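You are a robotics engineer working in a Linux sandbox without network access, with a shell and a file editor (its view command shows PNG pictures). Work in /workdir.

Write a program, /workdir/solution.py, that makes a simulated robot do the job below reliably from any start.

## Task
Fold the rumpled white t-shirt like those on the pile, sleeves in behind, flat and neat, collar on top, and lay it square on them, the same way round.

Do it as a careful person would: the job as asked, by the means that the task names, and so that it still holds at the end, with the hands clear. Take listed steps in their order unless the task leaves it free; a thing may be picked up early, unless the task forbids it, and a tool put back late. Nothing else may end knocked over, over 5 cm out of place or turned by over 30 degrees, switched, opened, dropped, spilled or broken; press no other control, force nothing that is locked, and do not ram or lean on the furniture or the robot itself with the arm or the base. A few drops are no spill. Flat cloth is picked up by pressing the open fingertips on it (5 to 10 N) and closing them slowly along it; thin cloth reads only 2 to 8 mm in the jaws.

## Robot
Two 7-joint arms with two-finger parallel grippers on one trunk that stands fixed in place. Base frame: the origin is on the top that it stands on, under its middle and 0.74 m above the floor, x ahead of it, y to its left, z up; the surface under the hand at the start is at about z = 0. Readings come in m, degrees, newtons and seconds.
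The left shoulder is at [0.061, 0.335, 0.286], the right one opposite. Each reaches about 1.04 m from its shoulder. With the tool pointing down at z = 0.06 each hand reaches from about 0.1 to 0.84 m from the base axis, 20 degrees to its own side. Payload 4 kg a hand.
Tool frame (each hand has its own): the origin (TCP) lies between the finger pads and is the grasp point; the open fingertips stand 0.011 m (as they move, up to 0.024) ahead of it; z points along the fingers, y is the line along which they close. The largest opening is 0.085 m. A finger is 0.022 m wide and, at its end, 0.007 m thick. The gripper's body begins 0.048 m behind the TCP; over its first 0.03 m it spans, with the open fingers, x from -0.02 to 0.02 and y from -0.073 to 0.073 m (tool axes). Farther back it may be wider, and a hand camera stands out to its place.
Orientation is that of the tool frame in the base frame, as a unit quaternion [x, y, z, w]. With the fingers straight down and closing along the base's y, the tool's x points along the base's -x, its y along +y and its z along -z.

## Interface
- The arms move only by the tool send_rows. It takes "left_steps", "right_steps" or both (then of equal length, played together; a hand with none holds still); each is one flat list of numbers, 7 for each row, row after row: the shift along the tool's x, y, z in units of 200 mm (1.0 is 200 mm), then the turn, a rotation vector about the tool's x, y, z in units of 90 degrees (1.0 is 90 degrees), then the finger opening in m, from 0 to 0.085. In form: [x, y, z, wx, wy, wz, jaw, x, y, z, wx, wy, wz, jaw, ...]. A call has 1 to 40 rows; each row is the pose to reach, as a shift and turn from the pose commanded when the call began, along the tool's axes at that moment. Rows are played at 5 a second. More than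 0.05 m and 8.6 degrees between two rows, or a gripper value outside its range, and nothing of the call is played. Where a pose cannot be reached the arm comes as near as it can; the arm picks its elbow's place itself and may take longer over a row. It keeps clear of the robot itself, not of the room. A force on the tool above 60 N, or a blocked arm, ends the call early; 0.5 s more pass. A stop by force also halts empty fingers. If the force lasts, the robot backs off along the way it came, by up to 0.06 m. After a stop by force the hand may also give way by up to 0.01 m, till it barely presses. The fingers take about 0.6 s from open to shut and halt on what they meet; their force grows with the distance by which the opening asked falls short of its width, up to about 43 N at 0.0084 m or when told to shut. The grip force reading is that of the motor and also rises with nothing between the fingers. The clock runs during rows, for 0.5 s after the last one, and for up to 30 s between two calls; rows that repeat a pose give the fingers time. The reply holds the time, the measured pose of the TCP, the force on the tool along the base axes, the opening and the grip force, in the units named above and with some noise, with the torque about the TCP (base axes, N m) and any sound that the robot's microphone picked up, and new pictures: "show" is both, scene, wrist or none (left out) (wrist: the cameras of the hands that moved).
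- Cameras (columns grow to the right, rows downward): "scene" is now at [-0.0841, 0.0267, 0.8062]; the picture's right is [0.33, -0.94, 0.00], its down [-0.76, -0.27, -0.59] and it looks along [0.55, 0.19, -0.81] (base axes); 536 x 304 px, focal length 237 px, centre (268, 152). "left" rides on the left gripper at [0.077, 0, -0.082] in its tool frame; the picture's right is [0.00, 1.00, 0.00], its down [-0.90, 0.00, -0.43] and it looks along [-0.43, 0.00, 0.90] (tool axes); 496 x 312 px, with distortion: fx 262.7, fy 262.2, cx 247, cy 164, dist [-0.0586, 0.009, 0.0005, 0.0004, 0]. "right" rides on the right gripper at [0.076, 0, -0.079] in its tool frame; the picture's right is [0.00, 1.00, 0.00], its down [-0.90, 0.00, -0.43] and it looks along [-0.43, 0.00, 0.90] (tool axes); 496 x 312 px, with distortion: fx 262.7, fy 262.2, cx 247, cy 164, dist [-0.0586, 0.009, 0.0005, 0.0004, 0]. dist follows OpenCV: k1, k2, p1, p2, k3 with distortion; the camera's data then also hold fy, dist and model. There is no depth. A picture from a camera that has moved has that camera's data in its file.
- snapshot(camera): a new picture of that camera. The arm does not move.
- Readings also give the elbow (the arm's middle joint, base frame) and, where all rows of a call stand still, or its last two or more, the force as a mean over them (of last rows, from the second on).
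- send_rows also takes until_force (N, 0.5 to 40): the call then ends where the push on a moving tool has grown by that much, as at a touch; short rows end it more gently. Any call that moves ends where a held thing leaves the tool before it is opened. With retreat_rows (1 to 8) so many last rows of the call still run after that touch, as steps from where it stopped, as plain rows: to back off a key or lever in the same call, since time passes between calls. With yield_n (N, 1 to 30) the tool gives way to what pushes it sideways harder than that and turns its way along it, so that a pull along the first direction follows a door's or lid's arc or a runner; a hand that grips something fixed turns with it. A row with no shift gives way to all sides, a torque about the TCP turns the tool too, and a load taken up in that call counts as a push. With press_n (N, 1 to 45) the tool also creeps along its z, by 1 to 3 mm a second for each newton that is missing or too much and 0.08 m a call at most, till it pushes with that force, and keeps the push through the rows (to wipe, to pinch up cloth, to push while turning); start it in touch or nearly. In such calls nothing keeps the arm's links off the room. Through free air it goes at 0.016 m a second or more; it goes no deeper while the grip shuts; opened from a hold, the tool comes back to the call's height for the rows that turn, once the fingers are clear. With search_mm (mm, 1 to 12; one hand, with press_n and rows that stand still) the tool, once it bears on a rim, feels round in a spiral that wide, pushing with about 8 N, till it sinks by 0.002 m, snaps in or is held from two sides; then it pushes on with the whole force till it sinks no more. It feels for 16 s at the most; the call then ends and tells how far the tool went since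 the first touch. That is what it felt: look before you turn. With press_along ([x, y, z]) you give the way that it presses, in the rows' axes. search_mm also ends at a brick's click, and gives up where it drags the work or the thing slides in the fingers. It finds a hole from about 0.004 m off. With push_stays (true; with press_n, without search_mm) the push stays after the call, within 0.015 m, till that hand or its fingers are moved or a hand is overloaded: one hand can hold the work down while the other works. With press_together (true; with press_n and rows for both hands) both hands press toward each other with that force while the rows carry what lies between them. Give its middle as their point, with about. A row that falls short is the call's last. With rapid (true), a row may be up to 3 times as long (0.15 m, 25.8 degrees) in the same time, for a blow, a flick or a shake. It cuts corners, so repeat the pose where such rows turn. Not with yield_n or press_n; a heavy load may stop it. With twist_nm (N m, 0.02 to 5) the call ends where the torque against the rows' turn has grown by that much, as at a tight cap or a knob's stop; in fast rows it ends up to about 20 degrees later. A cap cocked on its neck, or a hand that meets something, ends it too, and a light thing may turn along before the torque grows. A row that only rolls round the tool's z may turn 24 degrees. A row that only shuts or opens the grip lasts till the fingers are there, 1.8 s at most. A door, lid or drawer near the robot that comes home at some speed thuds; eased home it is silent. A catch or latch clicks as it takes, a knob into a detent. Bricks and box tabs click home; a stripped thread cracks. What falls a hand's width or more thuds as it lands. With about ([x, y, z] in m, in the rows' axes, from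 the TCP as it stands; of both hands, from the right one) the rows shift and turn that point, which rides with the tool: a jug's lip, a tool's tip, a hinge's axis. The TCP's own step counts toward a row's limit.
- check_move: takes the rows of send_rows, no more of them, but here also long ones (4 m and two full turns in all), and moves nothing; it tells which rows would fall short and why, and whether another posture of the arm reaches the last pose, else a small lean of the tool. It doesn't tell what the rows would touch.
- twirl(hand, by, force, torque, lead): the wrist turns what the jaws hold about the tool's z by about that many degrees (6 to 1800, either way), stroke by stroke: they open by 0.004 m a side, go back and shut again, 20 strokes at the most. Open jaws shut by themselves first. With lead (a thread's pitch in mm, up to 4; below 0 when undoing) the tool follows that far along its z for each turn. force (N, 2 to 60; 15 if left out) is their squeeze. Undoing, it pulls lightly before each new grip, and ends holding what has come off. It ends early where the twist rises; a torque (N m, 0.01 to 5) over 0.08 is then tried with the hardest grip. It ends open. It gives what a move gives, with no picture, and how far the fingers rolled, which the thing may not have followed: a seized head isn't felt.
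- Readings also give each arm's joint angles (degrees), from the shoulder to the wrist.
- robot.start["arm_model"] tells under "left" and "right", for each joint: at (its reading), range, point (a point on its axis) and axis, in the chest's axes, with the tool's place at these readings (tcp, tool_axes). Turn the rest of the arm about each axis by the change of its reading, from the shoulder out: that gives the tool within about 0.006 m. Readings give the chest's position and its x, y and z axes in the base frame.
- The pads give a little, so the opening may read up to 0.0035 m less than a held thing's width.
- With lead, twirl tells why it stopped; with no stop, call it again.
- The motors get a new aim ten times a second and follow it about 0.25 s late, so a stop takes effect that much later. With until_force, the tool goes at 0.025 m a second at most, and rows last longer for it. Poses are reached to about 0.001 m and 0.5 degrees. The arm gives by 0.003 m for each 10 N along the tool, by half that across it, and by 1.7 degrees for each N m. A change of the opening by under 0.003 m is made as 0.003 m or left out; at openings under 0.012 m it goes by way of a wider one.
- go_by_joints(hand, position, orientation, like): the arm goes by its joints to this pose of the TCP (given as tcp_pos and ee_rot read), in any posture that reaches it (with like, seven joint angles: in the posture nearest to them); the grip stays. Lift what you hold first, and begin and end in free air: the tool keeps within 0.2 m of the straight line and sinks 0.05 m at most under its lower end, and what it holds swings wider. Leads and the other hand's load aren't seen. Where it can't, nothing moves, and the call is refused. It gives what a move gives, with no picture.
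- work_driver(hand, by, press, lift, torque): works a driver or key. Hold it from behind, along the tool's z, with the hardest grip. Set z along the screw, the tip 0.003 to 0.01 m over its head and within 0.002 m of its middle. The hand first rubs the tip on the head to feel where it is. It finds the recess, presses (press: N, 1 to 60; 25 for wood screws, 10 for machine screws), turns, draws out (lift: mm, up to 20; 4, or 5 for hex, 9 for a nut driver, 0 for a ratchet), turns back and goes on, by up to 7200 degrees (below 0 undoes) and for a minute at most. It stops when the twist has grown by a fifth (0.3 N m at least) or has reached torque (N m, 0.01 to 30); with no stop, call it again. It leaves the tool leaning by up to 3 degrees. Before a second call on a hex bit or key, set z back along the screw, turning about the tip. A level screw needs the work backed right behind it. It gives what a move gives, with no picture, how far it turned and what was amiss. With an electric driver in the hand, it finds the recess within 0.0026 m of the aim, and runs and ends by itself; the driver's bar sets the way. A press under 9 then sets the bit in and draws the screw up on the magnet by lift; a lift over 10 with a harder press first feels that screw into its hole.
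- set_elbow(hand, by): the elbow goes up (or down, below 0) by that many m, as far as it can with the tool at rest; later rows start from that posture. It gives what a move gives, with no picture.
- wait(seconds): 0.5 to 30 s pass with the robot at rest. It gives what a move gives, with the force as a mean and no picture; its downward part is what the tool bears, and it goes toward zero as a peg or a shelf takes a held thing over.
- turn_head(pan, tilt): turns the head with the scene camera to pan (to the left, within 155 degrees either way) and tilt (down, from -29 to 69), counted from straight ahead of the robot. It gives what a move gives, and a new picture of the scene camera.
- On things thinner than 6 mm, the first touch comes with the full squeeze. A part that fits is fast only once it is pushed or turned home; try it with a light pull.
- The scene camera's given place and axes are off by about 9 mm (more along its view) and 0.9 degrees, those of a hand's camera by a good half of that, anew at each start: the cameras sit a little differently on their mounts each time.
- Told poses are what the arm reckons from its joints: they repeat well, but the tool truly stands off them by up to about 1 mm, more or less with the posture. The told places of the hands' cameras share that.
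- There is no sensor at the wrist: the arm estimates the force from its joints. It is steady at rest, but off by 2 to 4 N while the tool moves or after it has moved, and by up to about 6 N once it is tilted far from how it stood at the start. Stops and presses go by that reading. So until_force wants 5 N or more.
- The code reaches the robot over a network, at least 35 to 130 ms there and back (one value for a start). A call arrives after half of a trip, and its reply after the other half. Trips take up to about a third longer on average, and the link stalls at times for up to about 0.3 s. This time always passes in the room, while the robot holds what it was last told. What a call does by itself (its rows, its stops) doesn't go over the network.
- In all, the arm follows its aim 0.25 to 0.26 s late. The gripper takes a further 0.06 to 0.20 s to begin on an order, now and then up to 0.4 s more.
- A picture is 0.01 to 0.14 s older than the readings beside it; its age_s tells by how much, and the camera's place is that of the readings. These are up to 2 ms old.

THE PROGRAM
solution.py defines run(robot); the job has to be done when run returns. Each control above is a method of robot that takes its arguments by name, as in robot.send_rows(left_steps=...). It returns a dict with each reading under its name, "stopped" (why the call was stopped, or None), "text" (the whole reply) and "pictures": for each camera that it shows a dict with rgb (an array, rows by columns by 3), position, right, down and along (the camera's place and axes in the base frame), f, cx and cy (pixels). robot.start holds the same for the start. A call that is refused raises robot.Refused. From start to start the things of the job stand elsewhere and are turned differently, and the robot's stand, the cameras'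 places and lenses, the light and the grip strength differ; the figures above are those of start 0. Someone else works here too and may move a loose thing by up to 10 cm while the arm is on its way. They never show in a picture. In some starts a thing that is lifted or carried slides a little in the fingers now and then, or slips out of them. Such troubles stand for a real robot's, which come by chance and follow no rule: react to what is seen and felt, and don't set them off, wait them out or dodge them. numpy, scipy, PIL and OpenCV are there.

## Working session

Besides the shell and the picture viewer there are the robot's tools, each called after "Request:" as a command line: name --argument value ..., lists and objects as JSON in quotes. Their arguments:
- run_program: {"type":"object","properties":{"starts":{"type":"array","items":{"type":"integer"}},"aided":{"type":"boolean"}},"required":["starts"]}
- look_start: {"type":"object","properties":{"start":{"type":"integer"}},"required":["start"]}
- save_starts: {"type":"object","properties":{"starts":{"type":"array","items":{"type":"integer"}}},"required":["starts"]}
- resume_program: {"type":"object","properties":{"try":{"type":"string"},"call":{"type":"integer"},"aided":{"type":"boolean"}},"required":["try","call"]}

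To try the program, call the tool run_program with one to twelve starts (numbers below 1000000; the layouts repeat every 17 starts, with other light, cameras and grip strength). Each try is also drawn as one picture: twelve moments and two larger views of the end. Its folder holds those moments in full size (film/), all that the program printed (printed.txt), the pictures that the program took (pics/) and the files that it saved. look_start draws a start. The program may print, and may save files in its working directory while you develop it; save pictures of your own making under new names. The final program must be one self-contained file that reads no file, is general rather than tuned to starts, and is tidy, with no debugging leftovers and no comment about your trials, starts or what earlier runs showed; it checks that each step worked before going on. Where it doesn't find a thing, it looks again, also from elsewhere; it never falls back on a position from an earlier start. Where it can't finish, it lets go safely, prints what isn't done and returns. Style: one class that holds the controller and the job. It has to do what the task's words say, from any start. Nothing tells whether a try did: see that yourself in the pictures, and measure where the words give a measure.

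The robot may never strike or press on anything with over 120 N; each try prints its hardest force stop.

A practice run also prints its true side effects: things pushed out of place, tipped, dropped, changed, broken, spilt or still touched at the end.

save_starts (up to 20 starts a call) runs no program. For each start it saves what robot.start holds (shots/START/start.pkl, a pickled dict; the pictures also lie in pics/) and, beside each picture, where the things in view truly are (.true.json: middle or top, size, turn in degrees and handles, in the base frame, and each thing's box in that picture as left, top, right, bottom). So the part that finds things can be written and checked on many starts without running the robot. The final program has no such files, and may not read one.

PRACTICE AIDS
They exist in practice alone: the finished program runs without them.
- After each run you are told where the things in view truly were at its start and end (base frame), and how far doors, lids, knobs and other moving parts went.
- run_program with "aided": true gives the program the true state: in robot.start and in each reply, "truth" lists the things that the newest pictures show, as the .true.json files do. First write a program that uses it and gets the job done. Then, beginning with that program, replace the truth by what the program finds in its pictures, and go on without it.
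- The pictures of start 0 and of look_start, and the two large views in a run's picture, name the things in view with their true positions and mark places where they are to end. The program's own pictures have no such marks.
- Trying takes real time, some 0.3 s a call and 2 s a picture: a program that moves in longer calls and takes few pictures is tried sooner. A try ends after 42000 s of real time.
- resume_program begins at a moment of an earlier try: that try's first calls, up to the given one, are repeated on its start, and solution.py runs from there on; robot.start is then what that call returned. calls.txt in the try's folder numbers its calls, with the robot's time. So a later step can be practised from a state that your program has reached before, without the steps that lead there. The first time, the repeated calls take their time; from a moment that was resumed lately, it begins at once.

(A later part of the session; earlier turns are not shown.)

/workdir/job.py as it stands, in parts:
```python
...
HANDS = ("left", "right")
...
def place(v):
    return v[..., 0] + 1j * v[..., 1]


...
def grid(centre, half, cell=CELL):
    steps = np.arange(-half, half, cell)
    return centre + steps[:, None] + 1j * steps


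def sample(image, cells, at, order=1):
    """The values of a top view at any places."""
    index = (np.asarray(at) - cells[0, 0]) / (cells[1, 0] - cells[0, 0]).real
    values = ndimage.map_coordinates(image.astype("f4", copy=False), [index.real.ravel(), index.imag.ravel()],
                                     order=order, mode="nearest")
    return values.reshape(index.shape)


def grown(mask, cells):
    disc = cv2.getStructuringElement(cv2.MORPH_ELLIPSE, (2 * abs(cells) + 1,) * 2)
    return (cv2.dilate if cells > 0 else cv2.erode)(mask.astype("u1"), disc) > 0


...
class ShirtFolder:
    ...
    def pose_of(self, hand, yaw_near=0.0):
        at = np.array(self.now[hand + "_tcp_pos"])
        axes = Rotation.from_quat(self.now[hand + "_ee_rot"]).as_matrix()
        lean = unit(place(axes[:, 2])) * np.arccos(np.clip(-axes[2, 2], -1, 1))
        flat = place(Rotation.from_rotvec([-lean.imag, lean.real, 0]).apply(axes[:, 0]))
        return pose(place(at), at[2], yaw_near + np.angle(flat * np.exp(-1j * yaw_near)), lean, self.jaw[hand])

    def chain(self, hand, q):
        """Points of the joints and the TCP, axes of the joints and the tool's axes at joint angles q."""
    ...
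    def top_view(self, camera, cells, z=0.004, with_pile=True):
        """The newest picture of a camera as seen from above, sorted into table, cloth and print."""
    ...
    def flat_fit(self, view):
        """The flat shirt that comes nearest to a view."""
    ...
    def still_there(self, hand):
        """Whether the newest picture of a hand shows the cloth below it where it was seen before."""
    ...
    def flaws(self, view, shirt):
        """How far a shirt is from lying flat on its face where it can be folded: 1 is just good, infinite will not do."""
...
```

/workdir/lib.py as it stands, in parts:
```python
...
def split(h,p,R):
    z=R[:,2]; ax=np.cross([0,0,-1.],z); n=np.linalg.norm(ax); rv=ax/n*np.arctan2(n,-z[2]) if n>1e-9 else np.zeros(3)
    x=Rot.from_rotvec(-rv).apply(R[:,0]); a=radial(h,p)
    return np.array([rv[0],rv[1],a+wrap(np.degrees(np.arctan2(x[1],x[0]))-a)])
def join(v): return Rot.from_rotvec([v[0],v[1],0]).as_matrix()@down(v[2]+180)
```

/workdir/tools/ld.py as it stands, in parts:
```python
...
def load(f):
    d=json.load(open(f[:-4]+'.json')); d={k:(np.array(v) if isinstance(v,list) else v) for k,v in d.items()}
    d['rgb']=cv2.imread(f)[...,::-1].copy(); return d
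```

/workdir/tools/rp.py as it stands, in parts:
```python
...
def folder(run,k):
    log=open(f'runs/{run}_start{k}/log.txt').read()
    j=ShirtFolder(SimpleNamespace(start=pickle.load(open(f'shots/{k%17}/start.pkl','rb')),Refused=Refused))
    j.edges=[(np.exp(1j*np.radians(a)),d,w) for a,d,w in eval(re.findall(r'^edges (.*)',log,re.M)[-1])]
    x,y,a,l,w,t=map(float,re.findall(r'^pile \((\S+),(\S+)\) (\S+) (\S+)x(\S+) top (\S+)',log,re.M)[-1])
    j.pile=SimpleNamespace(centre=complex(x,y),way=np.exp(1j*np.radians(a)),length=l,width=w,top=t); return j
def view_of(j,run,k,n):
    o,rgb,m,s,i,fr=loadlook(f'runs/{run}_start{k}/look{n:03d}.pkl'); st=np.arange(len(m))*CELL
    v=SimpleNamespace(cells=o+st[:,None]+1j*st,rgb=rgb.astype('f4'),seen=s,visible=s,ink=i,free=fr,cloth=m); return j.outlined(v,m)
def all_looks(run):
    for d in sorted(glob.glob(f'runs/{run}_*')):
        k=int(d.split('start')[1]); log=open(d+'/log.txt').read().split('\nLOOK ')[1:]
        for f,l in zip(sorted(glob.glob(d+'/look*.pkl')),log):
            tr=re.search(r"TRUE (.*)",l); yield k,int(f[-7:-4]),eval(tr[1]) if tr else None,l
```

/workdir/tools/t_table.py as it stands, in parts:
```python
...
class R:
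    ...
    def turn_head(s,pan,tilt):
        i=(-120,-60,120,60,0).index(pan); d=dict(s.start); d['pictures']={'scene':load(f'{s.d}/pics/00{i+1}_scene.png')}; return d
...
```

```bash
cd /workdir && cat tools/mock.py && cat tools/why.py && cat tools/cover.py && cat tools/e.py && cat tools/rp.py && cat tools/summ.py && cat tools/ld.py && cat tools/t_flat.py
```

```text
import sys,pickle,time,json,io,contextlib; sys.path[:0]=['/workdir','/workdir/tools']
from dev import *
class Refused(Exception): pass
class Mock:
    Refused=Refused
    def __init__(s,k):
        s.start=pickle.load(open(f'shots/{k}/start.pkl','rb')); s.s=dict(s.start); s.active=0
    def reply(s,show=()):
        d=dict(s.s); d['pictures']={}
        for h in show:
            R=Rotation.from_quat(d[h+'_ee_rot']); p=dict(s.start['pictures'][h])
            p.update(rgb=np.zeros((312,496,3),'u1')+np.array([200,166,125],'u1'),position=d[h+'_tcp_pos']+R.apply([0.077,0,-0.082]),right=R.apply([0,1,0]),down=R.apply([-0.902,0,-0.4315]),along=R.apply([-0.4315,0,0.902])); d['pictures'][h]=p
        return d
    def setq(s,h,q):
        P,_,T=s.dev.chain(h,q); s.s[h+'_joint angles']=np.degrees(q); s.s[h+'_tcp_pos']=P[7]; s.s[h+'_ee_rot']=Rotation.from_matrix(T).as_quat(); s.s[h+'_elbow']=P[3]
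    def go_by_joints(s,hand,position,orientation,like):
        s.s['time_s']+=1+np.abs(np.array(like)-s.s[hand+'_joint angles']).max()/21.5; s.setq(hand,np.radians(like)); return s.reply()
    def check_move(s,**k):
        assert all(len(v)<=280 for v in k.values()); return {'text':'every row is in reach'}
    def send_rows(s,show=None,**k):
        hs=[]
        for h in HANDS:
            if h+'_steps' not in k: continue
            r=np.array(k[h+'_steps']).reshape(-1,7); hs.append(h); assert 1<=len(r)<=40
            R=Rotation.from_quat(s.s[h+'_ee_rot']); P=np.vstack([np.zeros(3),r[:,:3]*0.2]); Q=Rotation.from_rotvec(np.vstack([np.zeros(3),r[:,3:6]*np.pi/2]))
            assert np.linalg.norm(np.diff(P,axis=0),axis=1).max()<0.05 and np.degrees((Q[:-1].inv()*Q[1:]).magnitude()).max()<8.6,'row too long'
            assert r[:,6].min()>=0 and r[:,6].max()<=0.085
            p0=np.array(s.s[h+'_tcp_pos'])
            ps=[ShirtFolder.pose_of(SimpleNamespace(now={h+'_tcp_pos':p0+R.apply(a),h+'_ee_rot':(R*q).as_quat()},jaw={h:0}),h) for a,q in zip(P[1:],Q[1:])]
            s.setq(h,s.dev.follow(h,np.radians(s.s[h+'_joint angles']),np.array(ps+ps[-1:]*2))[-1])
            s.s[h+'_grip_width']=r[-1,6]; s.s[h+'_grip_force']=30
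        s.s['time_s']+=len(r)*0.2+0.6
        if any(np.array(v)[6::7].min()==0 for v in k.values()): s.active+=len(r)*0.2+0.6
        return s.reply(hs if show else ())
class M(Dev):
    dry=mock=True; save=False
    def find_table(s): pass
    def find_pile(s): pass
    def pile_has_moved(s): s.watch(s.pile.centre,0.42); return False
    def inspect(s): pass
def setup(k,**kw):
    r=Mock(k); d=M(r); r.dev=d; d.__dict__.update(kw); L=pickle.load(open('tools/layouts.pkl','rb'))[k]
    d.edges=list(L['edges']); d.pile=SimpleNamespace(**L['pile']); c=L['heap']; d.last_seen=c
    d.fake=lambda at:((np.abs((at-c).real)<0.09)&(np.abs((at-c).imag)<0.1),at.real>9); return r,d
def plot(d,k,shapes):
    cells=grid(0.35,0.75,0.005); im=np.zeros(cells.shape+(3,),'u1')+60; im[d.room(cells)>0]=(200,166,125)
    for f,col in shapes:
        m=f(cells)[0]; im[m&~grown(m,-1)]=col
    im=im[::-1,::-1].copy(); cv2.putText(im,k,(2,12),0,0.45,(255,255,0),1); return im
if __name__=='__main__':
    T=[]; ks=[int(x) for x in sys.argv[1].split(',')]
    for k in ks:
        for shape,face in eval(sys.argv[2]):
            r,d=setup(k,shape=shape,face=face); shapes=[]; orig=d.look
            def look(*a):
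                f=d.fake; m=f(grid(0.35,0.75,0.005)); shapes.append((lambda c,m=m:m,[(0,0,0),(0,0,255),(255,0,0),(0,120,0),(0,120,0),(0,120,0)][min(len(shapes),5)])); return orig(*a)
            d.look=look; t=time.time(); b=io.StringIO()
            with contextlib.redirect_stdout(b):
                try: d.run()
                except Exception: print('TRACE',traceback.format_exc())
            open(f'view/mock{k}{shape}{face}.txt','w').write(b.getvalue())
            print('costs',__import__('re').findall(r'HANDLE (\w\w\w\w)\w* cost ([\d.]+)',b.getvalue())); print(f'== {k} {shape} {face} cpu {time.time()-t:.0f} sim {r.s["time_s"]:.0f} active {r.active:.0f} carries {b.getvalue().count("HANDLE")} max {max(d.costs):.1f}')
            for l in b.getvalue().split('\n'):
                if any(x in l for x in ('again','over:','not done')) or ('audit' in l and max(float(x.split('@')[0].split()[-1]) for x in __import__('re').findall(r' [\d.]+@',l))>7): print('  ',l)
            if 'TRACE' in b.getvalue(): print('\n'.join(b.getvalue().split('TRACE')[1].split('\n')[-9:])); sys.exit()
            T.append(plot(d,f'{k} {shape} {face}',shapes[:3]+shapes[-1:]))
    while len(T)%6: T.append(T[0]*0)
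    cv2.imwrite('view/s.png',np.vstack([np.hstack(T[i:i+6]) for i in range(0,len(T),6)])[...,::-1])
import sys; sys.path[:0]=['/workdir','/workdir/tools']
from mock import *
def why(d,ch):
    B=[]
    for h,keys,q0 in zip(ch.hands,ch.poses,ch.postures):
        way=between(keys,12); q=d.follow(h,q0,way); c,b=d.strain(h,q,way); B.append(b); i=c.argmax()
        P=d.chain(h,q)[0]
        print(' ',h,'max %.1f at key %.1f'%(c[i],i/12),'q',np.degrees(q[i]).round(),'at',way[i][:3].round(2),'wall',d.wall_gap(b)[i].round(3),'stand',(d.distances(b[i,5:],STAND[:,:3])-RADII[5:,None]-STAND[:,3]).min().round(3),'q2min',np.degrees(q[:,1]).min().round(),'other',np.abs(place(way)-BASE[OTHER[h]]).min().round(2),'lean',np.degrees(np.abs(place(keys[:,4:]))).round(),'c',c[::12].round(1))
    if len(B)==2: c=d.clash(B[0][:,None],B[1][:,None])[:,0,0]; print('  clash %.1f at key %.1f'%(c.max(),c.argmax()/12))
if __name__=='__main__':
    k=int(sys.argv[1]); r,d=setup(k,shape=sys.argv[2],face=int(sys.argv[3])); out=sys.stdout; n=[0]
    H=d.handle
    def handle(ch,*a,**kw):
        with contextlib.redirect_stdout(out):
            print(callers(1),'cost %.1f total %.1f'%(ch.cost,ch.total))
            if ch.cost>2.5: why(d,ch)
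        n[0]+=1
        if n[0]>int(sys.argv[4]): sys.exit()
        return Dev.handle(d,ch,*a,**kw)
    d.handle=handle
    with contextlib.redirect_stdout(io.StringIO()): d.run()
import sys; sys.path[:0]=['/workdir','/workdir/tools']
from mock import *
for k in map(int,sys.argv[1].split(',')):
    r,d=setup(k); t=time.time(); d.places_to_lay('hem'); O,W,C=d.folding_places; t=time.time()-t
    ang=(np.degrees(np.angle(W))+15)%360//30; print('layout',k,len(O),'places %.1fs'%t); print('  way      ',' '.join('%5d'%(a*30) for a in range(12)))
    print('  fold     ',' '.join('%5.1f'%min(C[ang==a].tolist()+[99]) for a in range(12)))
    for name,(spot,sense,drop) in HOLDS.items():
        held=np.array([spot,np.conj(spot)])+sense*BITE; at=held[:,None]+sense*(drop+0.065)*np.array([1,0])
        D=d.plan(O[:,None,None]+W[:,None,None]*at,FINGER+np.array([drop+0.025,0.008]),W[:,None,None]).cost
        L=d.crowding(O+W*at[:,0].mean(),W,np.array([-0.16j,0,0.16j]),0.0); T=C+D+L
        print('  %-9s'%name,' '.join('%5.1f'%min(T[ang==a].tolist()+[99]) for a in range(12)))
        print('    descent',' '.join('%5.1f'%(min(99,D[ang==a][T[ang==a].argmin()]) if (ang==a).any() else 99) for a in range(12)))
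class Ed:
    def __init__(s,f): s.f=f; s.s=open(f).read()
    def rep(s,a,b,n=1):
        assert s.s.count(a)>=1,a
        assert n is None or s.s.count(a)==n,(s.s.count(a),a)
        s.s=s.s.replace(a,b)
    def between(s,a,b,new):
        i=s.s.index(a); j=s.s.index(b,i); s.s=s.s[:i]+new+s.s[j:]
    def save(s): open(s.f,'w').write(s.s)
import sys,pickle,re,glob; sys.path[:0]=['/workdir','/workdir/tools']
from job import *; import dev; from dev import c2,deg,draw
from looks import loadlook
class Refused(Exception): pass
def folder(run,k):
    log=open(f'runs/{run}_start{k}/log.txt').read()
    j=ShirtFolder(SimpleNamespace(start=pickle.load(open(f'shots/{k%17}/start.pkl','rb')),Refused=Refused))
    j.edges=[(np.exp(1j*np.radians(a)),d,w) for a,d,w in eval(re.findall(r'^edges (.*)',log,re.M)[-1])]
    x,y,a,l,w,t=map(float,re.findall(r'^pile \((\S+),(\S+)\) (\S+) (\S+)x(\S+) top (\S+)',log,re.M)[-1])
    j.pile=SimpleNamespace(centre=complex(x,y),way=np.exp(1j*np.radians(a)),length=l,width=w,top=t); return j
def view_of(j,run,k,n):
    o,rgb,m,s,i,fr=loadlook(f'runs/{run}_start{k}/look{n:03d}.pkl'); st=np.arange(len(m))*CELL
    v=SimpleNamespace(cells=o+st[:,None]+1j*st,rgb=rgb.astype('f4'),seen=s,visible=s,ink=i,free=fr,cloth=m); return j.outlined(v,m)
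def all_looks(run):
    for d in sorted(glob.glob(f'runs/{run}_*')):
        k=int(d.split('start')[1]); log=open(d+'/log.txt').read().split('\nLOOK ')[1:]
        for f,l in zip(sorted(glob.glob(d+'/look*.pkl')),log):
            tr=re.search(r"TRUE (.*)",l); yield k,int(f[-7:-4]),eval(tr[1]) if tr else None,l
import sys,re,glob
for d in sorted(glob.glob(f'runs/{sys.argv[1]}_*')):
    if len(sys.argv)>2 and d.split('start')[1] not in sys.argv[2:]: continue
    out=[]
    for l in open(d+'/log.txt'):
        l=l.strip()
        if l.startswith('HANDLE'): out.append(l.split()[1][:4].upper()+l.split()[3])
        elif l.startswith('crease'): out.append('c'+l.split()[1][2:])
        elif l.startswith('flat') and 'sha' not in l: out.append('FLAT('+' '.join(l.split()[3:7])+')')
        elif l.startswith('laid by'): out.append(l.split()[2][:3]+l.split()[4][1:])
        elif l.startswith('box'): out.append('<'+l[:26]+'>')
        elif l.startswith('pairs'): out.append('['+l[6:].replace('shoulders','sh')+']')
        elif l.startswith(('trying','starting','not done','letting','Traceback','BUDGET','END','INSPECT','sides','REFUSED','!!','CHECK')): out.append('<'+l[:70].replace('trying again: ','')+'>')
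        elif 'STOP=' in l: out.append('<'+l[l.index('STOP='):][:50]+'>')
    print(d[5:],' '.join(out))
import json,cv2,numpy as np,glob
def load(f):
    d=json.load(open(f[:-4]+'.json')); d={k:(np.array(v) if isinstance(v,list) else v) for k,v in d.items()}
    d['rgb']=cv2.imread(f)[...,::-1].copy(); return d
import sys,re; sys.path[:0]=['/workdir/tools']
from rp import *
seen=set(); J={}; T=[]
for k,n,tr,l in all_looks(sys.argv[1]):
    m=re.search(r'flat m(\S+) e(\S+) grave (\w+) slight (\w+)',l)
    key=(k,str(tr['centre']))
    if m and m[3]=='False' and key not in seen:
        seen.add(key); j=J.setdefault(k,None) or folder(sys.argv[1],k); J[k]=j; v=view_of(j,sys.argv[1],k,n); sh=j.flat_fit(v)
        loc=(v.cells-sh.origin)/sh.way
        shade=cv2.GaussianBlur(np.log(v.rgb[...,2]+4),(0,0),1.3)
        g=cv2.morphologyEx(shade,cv2.MORPH_BLACKHAT,cv2.getStructuringElement(cv2.MORPH_ELLIPSE,(9,9)))
        body=(np.abs(loc.imag)<0.115)&(loc.real>0.035)&(loc.real<0.37)&grown(v.mask,-5)
        L=loc[v.mask]; 
        ln=[np.ptp(np.percentile(L.real[np.abs(L.imag-y)<0.015],[0.2,99.8])) for y in (-0.09,-0.058,0,0.058,0.09)]
        wd=[np.ptp(np.percentile(L.imag[np.abs(L.real-x)<0.01],[0.2,99.8])) for x in (0.02,0.05,0.1,0.2)]
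        print(k,n,f'm{sh.match:.2f}','groove cm2',[round((g[body]>t).sum()*0.0625,1) for t in (0.04,0.06,0.09)],'len',np.round(ln,3),'wid',np.round(wd,3),'lies_open',tr['lies_open'],'top',tr['top_z'])
```

```bash
cd /workdir && (timeout 560 python tools/mock.py 7,4 "[('D',1),('Y',1),('Y',-1)]" > /tmp/m1.txt 2>&1 &) ; timeout 560 python tools/mock.py 10,8 "[('D',1),('Y',1),('Y',-1)]" > /tmp/m2.txt 2>&1; sleep 5; cat /tmp/m1.txt /tmp/m2.txt | cut -c1-260
```

```text
costs [('draw', '0.5'), ('open', '2.5'), ('lay_', '6.3'), ('lay_', '6.0'), ('fold', '0.4'), ('fold', '1.0'), ('fold', '2.4'), ('stac', '1.0')]
== 7 D 1 cpu 56 sim 352 active 78 carries 8 max 6.9
costs [('draw', '0.5'), ('open', '2.5'), ('lay_', '4.6'), ('fold', '0.4'), ('fold', '1.0'), ('fold', '2.4'), ('stac', '1.0')]
== 7 Y 1 cpu 32 sim 314 active 62 carries 7 max 6.0
costs [('draw', '0.5'), ('open', '2.5'), ('lay_', '11.9'), ('lay_', '8.9'), ('lay_', '6.0'), ('fold', '0.4'), ('fold', '1.0'), ('fold', '2.4'), ('stac', '1.0')]
== 7 Y -1 cpu 61 sim 430 active 91 carries 9 max 13.2
      audit ['handle', 'lay_face_down', 'spread_out']: left 2.0@45 right 12.8@13 clash 9.2@31 of 46
      audit ['go', 'pinch', 'handle']: left 0.8@4 right 13.2@2 clash 0.0@4 of 10
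      audit ['handle', 'lay_face_down', 'spread_out']: left 0.1@0 right 10.0@11 clash 3.2@28 of 44
costs [('draw', '1.7'), ('open', '5.6'), ('lay_', '8.6'), ('lay_', '7.5'), ('lay_', '7.5'), ('fold', '3.8'), ('fold', '2.1'), ('fold', '2.7'), ('stac', '0.0')]
== 4 D 1 cpu 68 sim 351 active 91 carries 9 max 8.8
      audit ['handle', 'lay_face_down', 'spread_out']: left 0.0@14 right 8.8@24 clash 0.5@40 of 41
      audit ['handle', 'lay_face_down', 'spread_out']: left 0.0@0 right 8.8@23 clash 0.5@39 of 40
      audit ['handle', 'lay_face_down', 'spread_out']: left 0.0@0 right 8.8@23 clash 0.5@39 of 40
costs [('draw', '1.7'), ('open', '5.6'), ('lay_', '10.4'), ('lay_', '8.9'), ('lay_', '8.1'), ('fold', '3.0'), ('fold', '2.4'), ('fold', '3.6'), ('stac', '0.0')]
== 4 Y 1 cpu 62 sim 330 active 94 carries 9 max 13.8
      audit ['handle', 'lay_face_down', 'spread_out']: left 6.3@33 right 9.8@55 clash 2.1@29 of 56
      audit ['travel', 'watch', 'look']: left 0.3@0 right 9.6@0 clash 0.0@0 of 25
      audit ['travel', 'watch', 'look']: left 0.0@0 right 9.6@0 clash 0.0@0 of 25
      audit ['travel', 'watch', 'look']: left 13.8@24 right 0.0@0 clash 0.0@0 of 25
      audit ['watch', 'look', 'spread_out']: left 13.8@0 right 0.0@0 clash 0.0@0 of 1
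      audit ['travel', 'watch', 'look']: left 13.8@0 right 0.0@0 clash 0.0@0 of 25
      audit ['handle', 'lay_face_down', 'spread_out']: left 2.5@22 right 9.6@18 clash 0.0@0 of 44
      audit ['handle', 'lay_face_down', 'spread_out']: left 2.5@21 right 9.9@16 clash 0.0@0 of 43
costs [('draw', '1.7'), ('open', '5.6'), ('lay_', '10.9'), ('fold', '2.9'), ('fold', '3.3'), ('fold', '4.0'), ('stac', '0.0')]
== 4 Y -1 cpu 38 sim 257 active 64 carries 7 max 14.6
      audit ['go', 'pinch', 'handle']: left 0.0@0 right 8.1@4 clash 0.0@0 of 10
      audit ['handle', 'lay_face_down', 'spread_out']: left 0.0@0 right 11.6@31 clash 0.0@0 of 41
      audit ['travel', 'watch', 'look']: left 14.6@24 right 0.0@0 clash 1.1@20 of 25
      audit ['watch', 'look', 'spread_out']: left 14.6@0 right 0.0@0 clash 0.0@0 of 1
      audit ['travel', 'watch', 'look']: left 14.6@0 right 0.0@0 clash 0.0@0 of 25
      audit ['travel', 'watch', 'look']: left 14.6@0 right 0.0@0 clash 0.0@10 of 25
costs [('draw', '1.8'), ('open', '8.0'), ('lay_', '3.3'), ('lay_', '8.0'), ('lay_', '4.6'), ('fold', '5.3'), ('fold', '2.5'), ('fold', '3.6'), ('stac', '0.0')]
== 10 D 1 cpu 71 sim 326 active 90 carries 9 max 21.2
      audit ['handle', 'open_up', 'spread_out']: left 9.4@25 right 2.0@7 clash 0.0@0 of 39
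      audit ['go', 'pinch', 'handle']: left 7.2@4 right 0.0@0 clash 0.0@0 of 13
      audit ['go', 'pinch', 'handle']: left 21.2@1 right 0.0@0 clash 2.9@10 of 11
costs [('draw', '1.8'), ('open', '8.0'), ('lay_', '3.8'), ('fold', '3.8'), ('fold', '2.2'), ('fold', '2.7'), ('stac', '0.0')]
== 10 Y 1 cpu 31 sim 234 active 63 carries 7 max 9.4
      audit ['handle', 'open_up', 'spread_out']: left 9.4@25 right 2.0@7 clash 0.0@0 of 39
costs [('draw', '1.8'), ('open', '8.0'), ('lay_', '7.7'), ('lay_', '4.6'), ('lay_', '6.6'), ('fold', '5.0'), ('fold', '2.4'), ('fold', '3.5'), ('stac', '0.0')]
== 10 Y -1 cpu 73 sim 352 active 90 carries 9 max 9.4
      audit ['handle', 'open_up', 'spread_out']: left 9.4@25 right 2.0@7 clash 0.0@0 of 39
costs [('draw', '0.4'), ('open', '1.6'), ('lay_', '2.1'), ('lay_', '10.1'), ('fold', '1.3'), ('fold', '0.6'), ('fold', '3.8'), ('stac', '0.2')]
== 8 D 1 cpu 61 sim 306 active 79 carries 8 max 8.6
      audit ['handle', 'lay_face_down', 'spread_out']: left 0.2@22 right 8.6@22 clash 3.5@22 of 45
costs [('draw', '0.4'), ('open', '1.6'), ('lay_', '4.3'), ('fold', '1.7'), ('fold', '0.0'), ('fold', '7.0'), ('stac', '0.5')]
== 8 Y 1 cpu 45 sim 265 active 64 carries 7 max 8.3
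      audit ['handle', 'fold', 'fold_in_half']: left 8.3@15 right 0.0@0 clash 2.8@3 of 19
costs [('draw', '0.4'), ('open', '1.6'), ('lay_', '10.5'), ('fold', '1.3'), ('fold', '0.6'), ('fold', '3.8'), ('stac', '0.2')]
== 8 Y -1 cpu 45 sim 275 active 67 carries 7 max 9.3
      audit ['handle', 'lay_face_down', 'spread_out']: left 0.2@22 right 9.3@22 clash 3.4@22 of 45
```

```bash
cd /workdir && cat > solution.py <<'E'
import sys,os,time
sys.path.insert(0,'/workdir')
def run(robot):
    import dev
    t=time.time()
    for p in (0,20,0): robot.turn_head(pan=p,tilt=58)
    print('wall',t%10000,time.time()%10000,os.getcwd(),sorted(robot.start.keys()),robot.start['time_s'])
E
ls runs | tail -14; sed -n 1,12p runs/014_start35/calls.txt | cut -c1-150
```

```text
013_start7
013_start8
014_start34
014_start35
014_start36
014_start37
014_start38
014_start39
014_start42
014_start43
014_start45
014_start46
014_start47
014_start49
1 3.5 s turn_head
2 5.4 s turn_head
3 8.7 s turn_head
4 10.6 s turn_head
5 12.5 s turn_head
6 15.1 s turn_head
7 17.4 s turn_head
8 19.1 s turn_head
9 27.8 s go_by_joints
10 28.6 s send_rows
11 30.2 s go_by_joints
12 31.0 s send_rows
```

Request:
run_program --starts '[0]' --aided true

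```text
start 0: the program ran to its end; ended at 4 s after 3 calls; force stops 0; side effects: none; picture: runs/015_start0/film.png
truly, at the start (base frame, m): white printed t-shirt middle [0.438, 0.297, 0.024], its own corners (two of the hem, then the upper outer ends) [[0.456, 0.322, 0.001], [0.431, 0.317, 0.001], [0.415, 0.248, 0.001], [0.399, 0.37, 0.007]], the middle of its top edge [0.477, 0.251, 0.01], 23% lying open; folded t-shirt middle [0.504, 0.668, 0.031], turned -133.0 degrees; folded t-shirt middle [0.514, 0.664, 0.01], turned -136.0 degrees
truly, at the end (base frame, m): white printed t-shirt middle [0.438, 0.297, 0.024], its own corners (two of the hem, then the upper outer ends) [[0.456, 0.322, 0.001], [0.431, 0.317, 0.001], [0.415, 0.248, 0.001], [0.399, 0.37, 0.007]], the middle of its top edge [0.477, 0.251, 0.01], 23% lying open; folded t-shirt middle [0.504, 0.668, 0.031], turned -133.0 degrees; folded t-shirt middle [0.514, 0.664, 0.01], turned -136.0 degrees
wall 9470.482475280762 9481.565160989761 /workdir/runs/015_start0 ['arm_model', 'chest axes', 'chest position', 'head pan, tilt', 'left_contact_force', 'left_ee_rot', 'left_elbow', 'left_grip_force', 'left_grip_width', 'left_joint angles', 'left_tcp_pos', 'left_torque', 'pictures', 'right_contact_force', 'right_ee_rot', 'right_elbow', 'right_grip_force', 'right_grip_width', 'right_joint angles', 'right_tcp_pos', 'right_torque', 'stopped', 'text', 'time_s', 'truth'] 0.0
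```

Request:
resume_program --try "014_start35" --call 4 --aided true

```text
start 35: the program ran to its end; ended at 16 s after 3 calls; force stops 0; side effects: none; picture: runs/016_start35/film.png
truly, at the start (base frame, m): white printed t-shirt middle [0.186, 0.13, 0.024], its own corners (two of the hem, then the upper outer ends) [[0.21, 0.149, 0.001], [0.185, 0.151, 0.001], [0.151, 0.089, 0.001], [0.167, 0.21, 0.007]], the middle of its top edge [0.211, 0.075, 0.01], 23% lying open; folded t-shirt middle [0.323, 0.424, 0.031], turned -129.0 degrees; folded t-shirt middle [0.337, 0.421, 0.01], turned -132.0 degrees
truly, at the end (base frame, m): white printed t-shirt middle [0.186, 0.13, 0.024], its own corners (two of the hem, then the upper outer ends) [[0.21, 0.149, 0.001], [0.185, 0.151, 0.001], [0.151, 0.089, 0.001], [0.167, 0.21, 0.007]], the middle of its top edge [0.211, 0.075, 0.01], 23% lying open; folded t-shirt middle [0.323, 0.424, 0.031], turned -129.0 degrees; folded t-shirt middle [0.337, 0.421, 0.01], turned -132.0 degrees
wall 9543.529886960983 9553.648119449615 /workdir/runs/016_start35 ['arm_model', 'chest axes', 'chest position', 'head pan, tilt', 'left_contact_force', 'left_ee_rot', 'left_elbow', 'left_grip_force', 'left_grip_width', 'left_joint angles', 'left_tcp_pos', 'left_torque', 'pictures', 'right_contact_force', 'right_ee_rot', 'right_elbow', 'right_grip_force', 'right_grip_width', 'right_joint angles', 'right_tcp_pos', 'right_torque', 'stopped', 'text', 'time_s', 'truth'] 10.6
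```

```bash
cd /workdir && ls runs/014_start35/pics | head -60 | tr '\n' ' '; echo; sed -n 14,62p runs/014_start35/log.txt | cut -c1-190; cat runs/014_start35/pics/010_*.json
```

```text
000_left.json 000_left.png 000_right.json 000_right.png 000_scene.json 000_scene.png 001_scene.json 001_scene.png 002_scene.json 002_scene.png 003_scene.json 003_scene.png 004_scene.json 004_scene.png 005_scene.json 005_scene.png 006_scene.json 006_scene.png 007_scene.json 007_scene.png 008_scene.json 008_scene.png 011_left.json 011_left.png 013_left.json 013_left.png 016_left.json 016_left.png 018_left.json 018_left.png 019_scene.json 019_scene.png 020_scene.json 020_scene.png 021_scene.json 021_scene.png 024_right.json 024_right.png 028_right.json 028_right.png 034_right.json 034_right.png 040_left.json 040_left.png 049_left.json 049_left.png 054_left.json 054_left.png 054_right.json 054_right.png 063_right.json 063_right.png 065_right.json 065_right.png 070_left.json 070_left.png 074_left.json 074_left.png 074_right.json 074_right.png 
     l [0.372, 0.435, 0.405] F[-2.1, -0.7, -1.3] w0.0851 g0.0 q[-17, -6, 2, 95, 0, 80, 0]
[11] t=30.2 real=4 go_by_joints travel<watch<measure_pile<find_pile
     l [0.361, 0.438, 0.331] F[-1.3, -2.3, 1.7] w0.0851 g0.1 q[-17, -2, 3, 104, 0, 73, 0]
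[12] t=31.0 real=3 1 move<watch<measure_pile<find_pile
     l [0.361, 0.438, 0.332] F[-0.9, -2.8, 1.0] w0.0851 g0.1 q[-17, -2, 3, 104, 0, 73, 0]
box 0.220x0.187 fill 0.94 (0.328,0.426) 140
[13] t=33.6 real=7 go_by_joints travel<watch<measure_pile<find_pile
     l [0.456, 0.472, 0.351] F[0.4, -1.2, 1.2] w0.0851 g0.1 q[-20, 22, 0, 72, 0, 96, 0]
[14] t=34.5 real=3 1 move<watch<measure_pile<find_pile
     l [0.456, 0.472, 0.352] F[0.4, -1.2, 1.2] w0.0851 g0.1 q[-20, 22, 0, 72, 0, 96, 0]
[15] t=37.6 real=6 go_by_joints travel<watch<measure_pile<find_pile
     l [0.361, 0.438, 0.332] F[-0.7, -1.2, 1.7] w0.0851 g0.0 q[-20, -2, 0, 104, 0, 73, 0]
[16] t=38.5 real=2 1 move<watch<measure_pile<find_pile
     l [0.361, 0.438, 0.332] F[-0.5, -1.5, 1.8] w0.0851 g0.0 q[-20, -2, 0, 104, 0, 73, 0]
box 0.223x0.189 fill 0.94 (0.327,0.425) 140
pile (0.327,0.425) -40 0.223x0.189 top 0.035 fill 0.94 [([0.323, 0.424, 0.031], -129.0), ([0.337, 0.421, 0.01], -132.0)]
edges [(45, 0.715, False), (135, 0.275, False), (-135, 1.06, True), (-45, 0.545, True)]
[17] t=40.2 real=3 turn_head pan_round<likely_places<look<spread_out
[18] t=42.5 real=5 turn_head pan_round<likely_places<look<spread_out
[19] t=44.2 real=4 turn_head pan_round<likely_places<look<spread_out
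[20] t=51.9 real=16 go_by_joints travel<watch<look<spread_out
     r [0.18, 0.095, 0.457] F[-1.1, -0.8, -0.7] w0.0851 g0.0 q[75, 4, 1, 78, 0, 79, 0]
[21] t=52.7 real=2 1 move<watch<look<spread_out
     r [0.18, 0.095, 0.457] F[-1.0, -0.7, -0.7] w0.0851 g0.1 q[75, 4, 1, 78, 0, 79, 0]
LOOK (0.187,0.139) area 0.036 cut 0
   TRUE {'centre': [0.186, 0.13, 0.024], 'corners': [[0.232, 0.251, 0.012], [0.082, 0.107, 0.011], [0.163, 0.015, 0.002], [0.3, 0.174, 0.027]], 'top_z': 0.068, 'own_corners': [[0.21, 0.149, 
flat m0.33 e11.8 grave True slight True (-0.095,0.299) -12
crease m0.51 e8.6 [ 1.42 -0.  ]
HANDLE draw_out cost 1.1 total -5.8 {'right': ['(0.223,0.220)', 0, '(0.556,-0.064)', -66, 11]}
[22] t=58.9 real=14 go_by_joints travel<approach<handle<draw_out
     r [0.223, 0.22, 0.125] F[0.0, 1.1, -0.3] w0.0851 g0.1 q[72, 45, -3, 74, 2, 61, 59]
[23] t=60.4 real=4 go_by_joints travel<approach<handle<draw_out
     l [0.314, 0.507, 0.3] F[-1.0, -1.7, 0.2] w0.0851 g0.2 q[-28, 1, 8, 107, 0, 72, 0] UNLIKE [-35, 2, 0, 106, 0, 72, 0]
[24] t=61.8 real=4 1 move<approach<handle<draw_out
     r [0.222, 0.22, 0.125] F[0.0, 1.0, -0.2] w0.0297 g0.1 q[72, 45, -3, 74, 2, 61, 59]
[25] t=64.6 real=107 11 move<go<pinch<handle
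     r [0.223, 0.22, 0.026] F[0.8, 3.4, 2.3] w0.0028 g30.7 q[72, 53, -2, 78, 2, 50, 59]
[26] t=73.2 real=346 38 move<handle<draw_out<spread_out
     r [0.558, -0.063, 0.122] F[-1.4, 1.5, -2.7] w0.0301 g0.1 q[40, 51, 19, 64, -8, 75, 44]
[27] t=76.6 real=10 go_by_joints travel<watch<look<spread_out
     r [0.315, -0.012, 0.457] F[-1.5, 1.7, 0.5] w0.0301 g0.0 q[52, -1, 0, 83, 0, 79, 0]
[28] t=78.0 real=4 1 move<watch<look<spread_out
     r [0.315, -0.012, 0.457] F[-1.5, 1.8, 0.5] w0.0851 g0.0 q[52, 0, 0, 83, 0, 79, 0]
LOOK (0.391,-0.017) area 0.053 cut 0
   TRUE {'centre': [0.389, -0.009, 0.016], 'corners': [[0.267, 0.085, 0.013], [0.203, 0.023, 0.008], [0.517, -0.102, 0.012], [0.579, -0.07, 0.018]], 'top_z': 0.078, 'own_corners': [[0.307, -
HANDLE draw_out cost 0.3 total 0.1 {'left': ['(0.237,0.030)', 0, '(0.387,-0.177)', 66, 10]}
[29] t=81.0 real=8 go_by_joints travel<approach<handle<draw_out
     r [0.183, 0.135, 0.299] F[-0.5, -0.8, -0.1] w0.0851 g0.0 q[74, 24, -1, 77, 1, 79, -1]
[30] t=83.1 real=6 go_by_joints travel<approach<handle<draw_outcat: 'runs/014_start35/pics/010_*.json': No such file or directory
```

```bash
cd /workdir && cat > tools/replay.py <<'E'
import sys,re,os; sys.path[:0]=['/workdir/tools']
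from rp import *; from ld import load
def steps(run,k):
    """yields (j, call number, who, hands with pictures) with j.now set"""
    j=folder(run,k); d=f'runs/{run}_start{k}/'; now=j.now=dict(j.now)
    pics={h:sorted(glob.glob(d+f'pics/*_{h}.png'))[1:] for h in HANDS}
    for m in re.finditer(r'^\[(\d+)\] t=\S+ real=\S+ (\S+) (\S+).*((?:\n     [lr] .*)*)',open(d+'log.txt').read(),re.M):
        n,name,who=int(m[1]),m[2],m[3]; hs=[]
        for l in m[4].split('\n')[1:]:
            h={'l':'left','r':'right'}[l.strip()[0]]; hs.append(h); q=np.array(eval(re.search(r'q(\[.*?\])',l)[1]),float)
            P,_,T=j.chain(h,np.radians(q)); now[h+'_joint angles']=q; now[h+'_tcp_pos']=eval(re.search(r'\[.*?\]',l)[0]); now[h+'_elbow']=P[3]
            now[h+'_ee_rot']=Rotation.from_matrix(T).as_quat(); now[h+'_grip_width']=float(re.search(r' w(\S+)',l)[1])
        if who.startswith(('move<watch','move<approach')):
            now['pictures']={h:load(pics[h].pop(0)) for h in hs if pics[h]}
            if len(now['pictures'])==len(hs):
                assert all(np.linalg.norm(now['pictures'][h]['position']-now[h+'_tcp_pos'])<0.125 for h in hs),(k,n)
                if os.path.exists(d+f'look{n:03d}.pkl'): j.view=view_of(j,run,k,n); j.view.z=0.018 if 'packet' in who else 0.004
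                yield j,n,who,hs
def starts(run): return [int(d.split('start')[1]) for d in sorted(glob.glob(f'runs/{run}_*'))]
if __name__=='__main__':
    run=sys.argv[1]
    for k in starts(run):
        S=[];V=[]
        for j,n,who,hs in steps(run,k):
            for h in hs:
                if 'approach' in who:
                    below=place(j.pose_of(h)); cells=grid(below,0.2); view=j.top_view(h,cells,j.view.z)
                    cloth,seen=(sample(m,j.view.cells,cells,0)>0 for m in (j.view.mask,j.view.seen)); known=view.seen&seen&(np.abs(cells-below)<0.09)
                    S.append(f"{(known&np.where(view.cloth,~grown(cloth,4),grown(cloth,-4))).sum()/max(1,known.sum()):.2f}"+('' if j.still_there(h) else f'!{n}{h[0]}'))
                elif 'look' in who:
                    c=place(j.now['pictures'][h]['position']); V.append(int(j.top_view(h,grid(c,0.55)).vacated.sum()*0.0625))
        print(k,' '.join(S),'vac',V)
E
python tools/replay.py 014
```

```text
34 0.00 0.00 0.00 0.01 0.00 0.00 0.00 0.00 0.00 0.00 0.00 0.00 0.00 0.00 0.00 0.00 vac [1, 0, 0, 0, 0, 0, 0, 0, 2, 0, 2, 0, 2, 0]
35 0.00 0.00 0.00 0.00 0.00 0.00 0.00 0.00 0.00 0.00 0.00 0.00 0.00 0.00 0.00 0.00 vac [0, 0, 0, 0, 0, 0, 0, 0, 0, 0, 0, 0, 0, 0, 0, 0, 0]
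36 0.00 0.01 0.01 0.01 0.00 0.01 0.03 0.00 0.00 0.01 0.00 0.00 0.00 0.01 0.00 vac [2, 0, 0, 0, 0, 0, 0, 0, 0, 0, 0, 0, 0, 4]
37 0.00 0.02 0.00 0.00 0.00 0.00 0.00 0.01 0.00 0.01 0.05 0.00 0.00 0.00 0.00 0.01 0.00 0.00 0.01 vac [4, 5, 4, 0, 3, 0, 2, 4, 4, 1, 3, 4, 0, 3, 0, 0, 0, 5, 4]
38 0.04 0.01 0.00 0.00 0.01 0.00 0.01 0.89!68l 0.00 0.91!78l 0.00 0.00 0.07!90r 0.89!99l 0.00 0.89!112l 0.00 0.88!122l 0.00 vac [2, 2, 1, 2, 2, 0, 0, 0, 0, 0, 0, 0, 0, 0]
39 0.01 0.00 0.03 0.00 0.00 0.01 0.00 0.03 0.00 0.05 0.00 0.02 0.00 0.03 0.00 0.05 0.00 0.04 0.00 0.04 0.01 0.03 0.00 0.45!152r 0.00 0.00 0.24!172r 0.00 vac [6, 0, 12, 0, 0, 3, 7, 0, 4, 0, 5, 7, 0, 4, 0, 8, 5, 0, 4, 0, 5, 0, 5, 0, 8, 0, 7, 0, 0, 6, 0, 0]
42 0.00 0.00 0.00 0.00 0.01 0.00 0.01 0.00 0.01 0.00 0.02 0.00 0.02 0.00 0.02 0.00 0.02 0.00 0.01 0.00 0.02 0.00 0.01 0.00 0.01 0.00 0.01 0.00 0.02 0.00 0.02 vac [18, 13, 18, 19, 18, 17, 18, 16, 18, 16, 18, 14, 18, 18, 18, 15, 18, 14, 18, 14, 18, 17, 18, 16, 18, 17, 18, 15, 18, 18]
43 0.00 0.00 0.00 0.00 0.00 0.00 0.00 0.00 0.00 0.00 0.00 0.00 0.00 0.00 0.00 0.00 0.00 vac [3, 0, 0, 3, 0, 0, 0, 0, 0, 0, 0, 0, 0, 0, 0, 0]
45 0.00 0.00 0.00 0.00 0.00 0.00 0.00 0.00 0.00 0.00 0.00 0.00 0.00 0.00 0.00 0.00 0.00 0.01 0.00 vac [4, 0, 0, 0, 0, 0, 0, 0, 0, 0, 0, 0, 0, 0, 3, 0]
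46 0.00 0.03 0.00 0.00 0.00 0.00 0.03 0.00 0.00 0.00 0.00 0.01 0.00 0.00 0.00 0.00 vac [2, 0, 0, 6, 0, 0, 0, 3, 0, 0, 0, 0, 0, 0, 3]
47 0.00 0.00 0.00 0.00 0.00 0.00 0.00 0.00 0.00 0.00 0.00 0.00 0.00 vac [1, 0, 0, 2, 0, 0, 0, 0, 0, 2, 0]
49 0.00 0.00 0.00 0.01 0.00 0.00 0.00 0.00 0.00 0.00 0.02 0.00 0.00 0.00 0.04 0.00 vac [2, 0, 0, 0, 0, 0, 0, 0, 0, 0, 0, 0]
```

```bash
cd /workdir && cat > tools/t_flaws.py <<'E'
import sys,re; sys.path[:0]=['/workdir/tools']
from rp import *
seen=set(); J={}
for k,n,tr,l in all_looks(sys.argv[1]):
    m=re.search(r'flat m(\S+) e(\S+)',l); key=(k,str(tr['centre']))
    if m and float(m[1])>0.75 and key not in seen:
        seen.add(key); j=J.get(k) or folder(sys.argv[1],k); J[k]=j; v=view_of(j,sys.argv[1],k,n); sh=j.flat_fit(v)
        print(k,n,f'm{sh.match:.2f}',{a:round(float(b),1) for a,b in j.flaws(v,sh).items()},'open',tr['lies_open'],'top',tr['top_z'])
E
python tools/t_flaws.py 014
```

```text
34 70 m0.93 {'shape': inf} open 0.94 top 0.023
34 83 m0.88 {'shape': inf} open 0.83 top 0.041
34 97 m0.87 {'shape': inf} open 0.84 top 0.047
34 110 m0.94 {'pleats': 2.8, 'corners': 0.0, 'ends': 0.0, 'place': 0.0} open 0.88 top 0.032
35 72 m0.91 {'pleats': 0.1, 'corners': 1.7, 'ends': 0.2, 'place': 0.1} open 0.95 top 0.029
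35 89 m0.94 {'pleats': 0.1, 'corners': 0.1, 'ends': 0.0, 'place': 0.1} open 0.92 top 0.033
35 106 m0.93 {'pleats': 0.5, 'corners': 0.4, 'ends': 0.3, 'place': 0.1} open 0.88 top 0.03
36 68 m0.90 {'pleats': 0.2, 'corners': 0.0, 'ends': 0.0, 'place': 0.0} open 0.88 top 0.026
36 78 m0.91 {'pleats': 0.6, 'corners': 0.4, 'ends': 0.0, 'place': 0.0} open 0.88 top 0.025
36 90 m0.92 {'pleats': 0.2, 'corners': 0.1, 'ends': 0.0, 'place': 0.4} open 0.89 top 0.025
37 57 m0.95 {'pleats': 0.1, 'corners': 0.5, 'ends': 0.1, 'place': 0.0} open 0.93 top 0.02
37 129 m0.83 {'shape': inf} open 0.82 top 0.036
38 41 m0.84 {'shape': inf} open 0.64 top 0.041
38 55 m0.86 {'shape': inf} open 0.83 top 0.035
39 62 m0.82 {'shape': inf} open 0.8 top 0.029
39 106 m0.82 {'shape': inf} open 0.8 top 0.029
39 139 m0.91 {'pleats': 0.0, 'corners': 0.0, 'ends': 0.0, 'place': 0.1} open 0.94 top 0.028
39 159 m0.83 {'shape': inf} open 0.79 top 0.032
43 51 m0.78 {'shape': inf} open 0.76 top 0.04
43 60 m0.92 {'pleats': 0.2, 'corners': 0.4, 'ends': 0.0, 'place': 0.0} open 0.88 top 0.027
43 74 m0.92 {'pleats': 0.2, 'corners': 0.0, 'ends': 1.6, 'place': 0.0} open 0.86 top 0.025
43 89 m0.93 {'pleats': 0.1, 'corners': 0.0, 'ends': 1.6, 'place': 0.0} open 0.87 top 0.026
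45 50 m0.83 {'shape': inf} open 0.82 top 0.032
45 60 m0.85 {'shape': inf} open 0.81 top 0.039
45 71 m0.88 {'shape': inf} open 0.82 top 0.041
45 81 m0.87 {'shape': inf} open 0.83 top 0.043
45 90 m0.94 {'pleats': 2.2, 'corners': 0.0, 'ends': 0.0, 'place': 0.0} open 0.9 top 0.027
46 83 m0.93 {'pleats': 0.0, 'corners': 0.0, 'ends': 0.0, 'place': 1.9} open 0.89 top 0.032
47 105 m0.93 {'pleats': 0.7, 'corners': 1.1, 'ends': 0.3, 'place': 0.1} open 0.89 top 0.032
49 130 m0.93 {'pleats': 0.0, 'corners': 0.3, 'ends': 1.0, 'place': 0.8} open 0.9 top 0.029
```

```bash
cd /workdir && cat > /tmp/t.py <<'E'
import sys; sys.path[:0]=['/workdir/tools']
from replay import *
T=[]
for k,ns in ((38,(68,90)),(39,(152,172))):
    for j,n,who,hs in steps('014',k):
        if n in ns:
            h='left' if n==68 else 'right'
            below=place(j.pose_of(h)); cells=grid(below,0.2); view=j.top_view(h,cells,j.view.z)
            cloth=sample(j.view.mask,j.view.cells,cells,0)>0
            a=view.rgb.astype('u1').copy(); a[cloth&~grown(cloth,-1)]=(255,0,0); b=np.zeros_like(a); b[view.seen]=60; b[view.seen&view.cloth]=200; b[cloth&~grown(cloth,-1)]=(255,0,0)
            p=cv2.resize(j.now['pictures'][h]['rgb'],(496,320))
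            T.append(np.hstack([p,cv2.resize(a[::-1,::-1],(320,320)),cv2.resize(b[::-1,::-1],(320,320))]))
cv2.imwrite('view/s.png',np.vstack(T)[...,::-1])
E
python /tmp/t.py; python tools/summ.py 014 38 39 42
```

```text
014_start38 <box 0.210x0.179 fill 0.94 > <box 0.212x0.181 fill 0.94 > FLAT(grave True slight True) c.57 DRAW0.6 OPEN2.6 FLAT(grave True slight True) c.85 [hem-up] LAY_8.7 FLAT(grave True slight True) c.91 [sh-down] LAY_3.8 <the shirt has moved> FLAT(grave False slight True) c.95 [sh-down hem-down] LAY_3.4 <the shirt has moved> FLAT(grave False slight True) c.95 [sh-down hem-down] LAY_3.4 <the shirt has moved> FLAT(grave False slight True) FOLD15.6 <starting over: the arms cannot do that where the shirt lies> FLAT(grave False slight True) c.95 [sh-down hem-down] LAY_2.9 <the shirt has moved> FLAT(grave False slight True) c.95 [sh-down hem-down] LAY_3.4 <the shirt has moved> FLAT(grave False slight True) FOLD15.6 <starting over: the arms cannot do that where the shirt lies> FLAT(grave False slight True) c.95 [sh-down hem-down] LAY_3.8 <the shirt has moved> FLAT(grave False slight True) c.95 [sh-down hem-down] LAY_3.8 <the shirt has moved> FLAT(grave False slight True) FOLD15.5 <starting over: the arms cannot do that where the shirt lies> <not done: the shirt could not be folded neatly> <END>
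014_start39 <box 0.217x0.183 fill 0.93 > <box 0.219x0.184 fill 0.93 > FLAT(grave True slight True) c.56 DRAW0.3 DRAW0.3 OPEN0.4 FLAT(grave True slight True) c.84 [sh-down] LAY_6.4 FLAT(grave True slight True) c.87 [sh-down] LAY_0.6 <the shirt has moved> FLAT(grave True slight True) c.88 [sh-down] LAY_0.6 <the shirt has moved> FLAT(grave False slight True) c.89 [sh-down hem-down] LAY_1.4 <the shirt has moved> FLAT(grave True slight True) c.88 [sh-down] LAY_1.8 FLAT(grave True slight True) c.90 [sh-down hem-down] LAY_4.0 <!! left hand out of reach, approached as far as the arm can: row 5 (ro> <a move ended early: out of reach> FLAT(grave True slight True) c.91 [sh-down hem-down] LAY_2.3 <the shirt has moved> FLAT(grave True slight True) c.91 [sh-down hem-down] LAY_3.3 FLAT(grave False slight False) FOLD0.2 <sides [1] aim 0.092 got 0.174 m0.84 moved 0.002 0> FOLD0.0 <starting over: the shirt has moved> FLAT(grave True slight True) c.91 DRAW2.0 OPEN11.1 <the shirt has moved> FLAT(grave True slight True) c.75 DRAW0.4 <BUDGET>
014_start42 <box 0.214x0.181 fill 0.94 > <box 0.156x0.131 fill 0.94 > <box 0.212x0.177 fill 0.77 > <box 0.214x0.180 fill 0.93 > <box 0.157x0.132 fill 0.94 > <box 0.212x0.178 fill 0.78 > <box 0.215x0.181 fill 0.93 > <box 0.158x0.133 fill 0.94 > <box 0.215x0.181 fill 0.93 > <box 0.234x0.197 fill 0.93 > FLAT(grave True slight True) c.58 DRAW0.1 OPEN1.6 FLAT(grave True slight True) c.86 [hem-up] LAY_2.7 <the shirt has moved> FLAT(grave True slight True) c.86 [hem-up] LAY_2.7 <the shirt has moved> FLAT(grave True slight True) c.86 [hem-up] LAY_0.8 <the shirt has moved> FLAT(grave True slight True) c.86 [hem-up] LAY_3.9 <the shirt has moved> FLAT(grave True slight True) c.86 [hem-up] LAY_2.7 <the shirt has moved> FLAT(grave True slight True) c.86 [hem-up] LAY_0.8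 <the shirt has moved> FLAT(grave True slight True) c.86 [hem-up] LAY_4.2 <the shirt has moved> FLAT(grave True slight True) c.86 [hem-up] LAY_3.9 <the shirt has moved> FLAT(grave True slight True) c.86 [hem-up] LAY_3.0 <the shirt has moved> FLAT(grave True slight True) c.86 [hem-up] LAY_2.0 <the shirt has moved> FLAT(grave True slight True) c.86 [hem-up] LAY_3.6 <the shirt has moved> FLAT(grave True slight True) c.86 [hem-up] LAY_3.9 <the shirt has moved> FLAT(grave True slight True) c.86 [hem-up] LAY_0.8 <the shirt has moved> FLAT(grave True slight True) c.86 [hem-up] LAY_2.1 <the shirt has moved> <not done: the shirt could not be spread out flat> <END>
```

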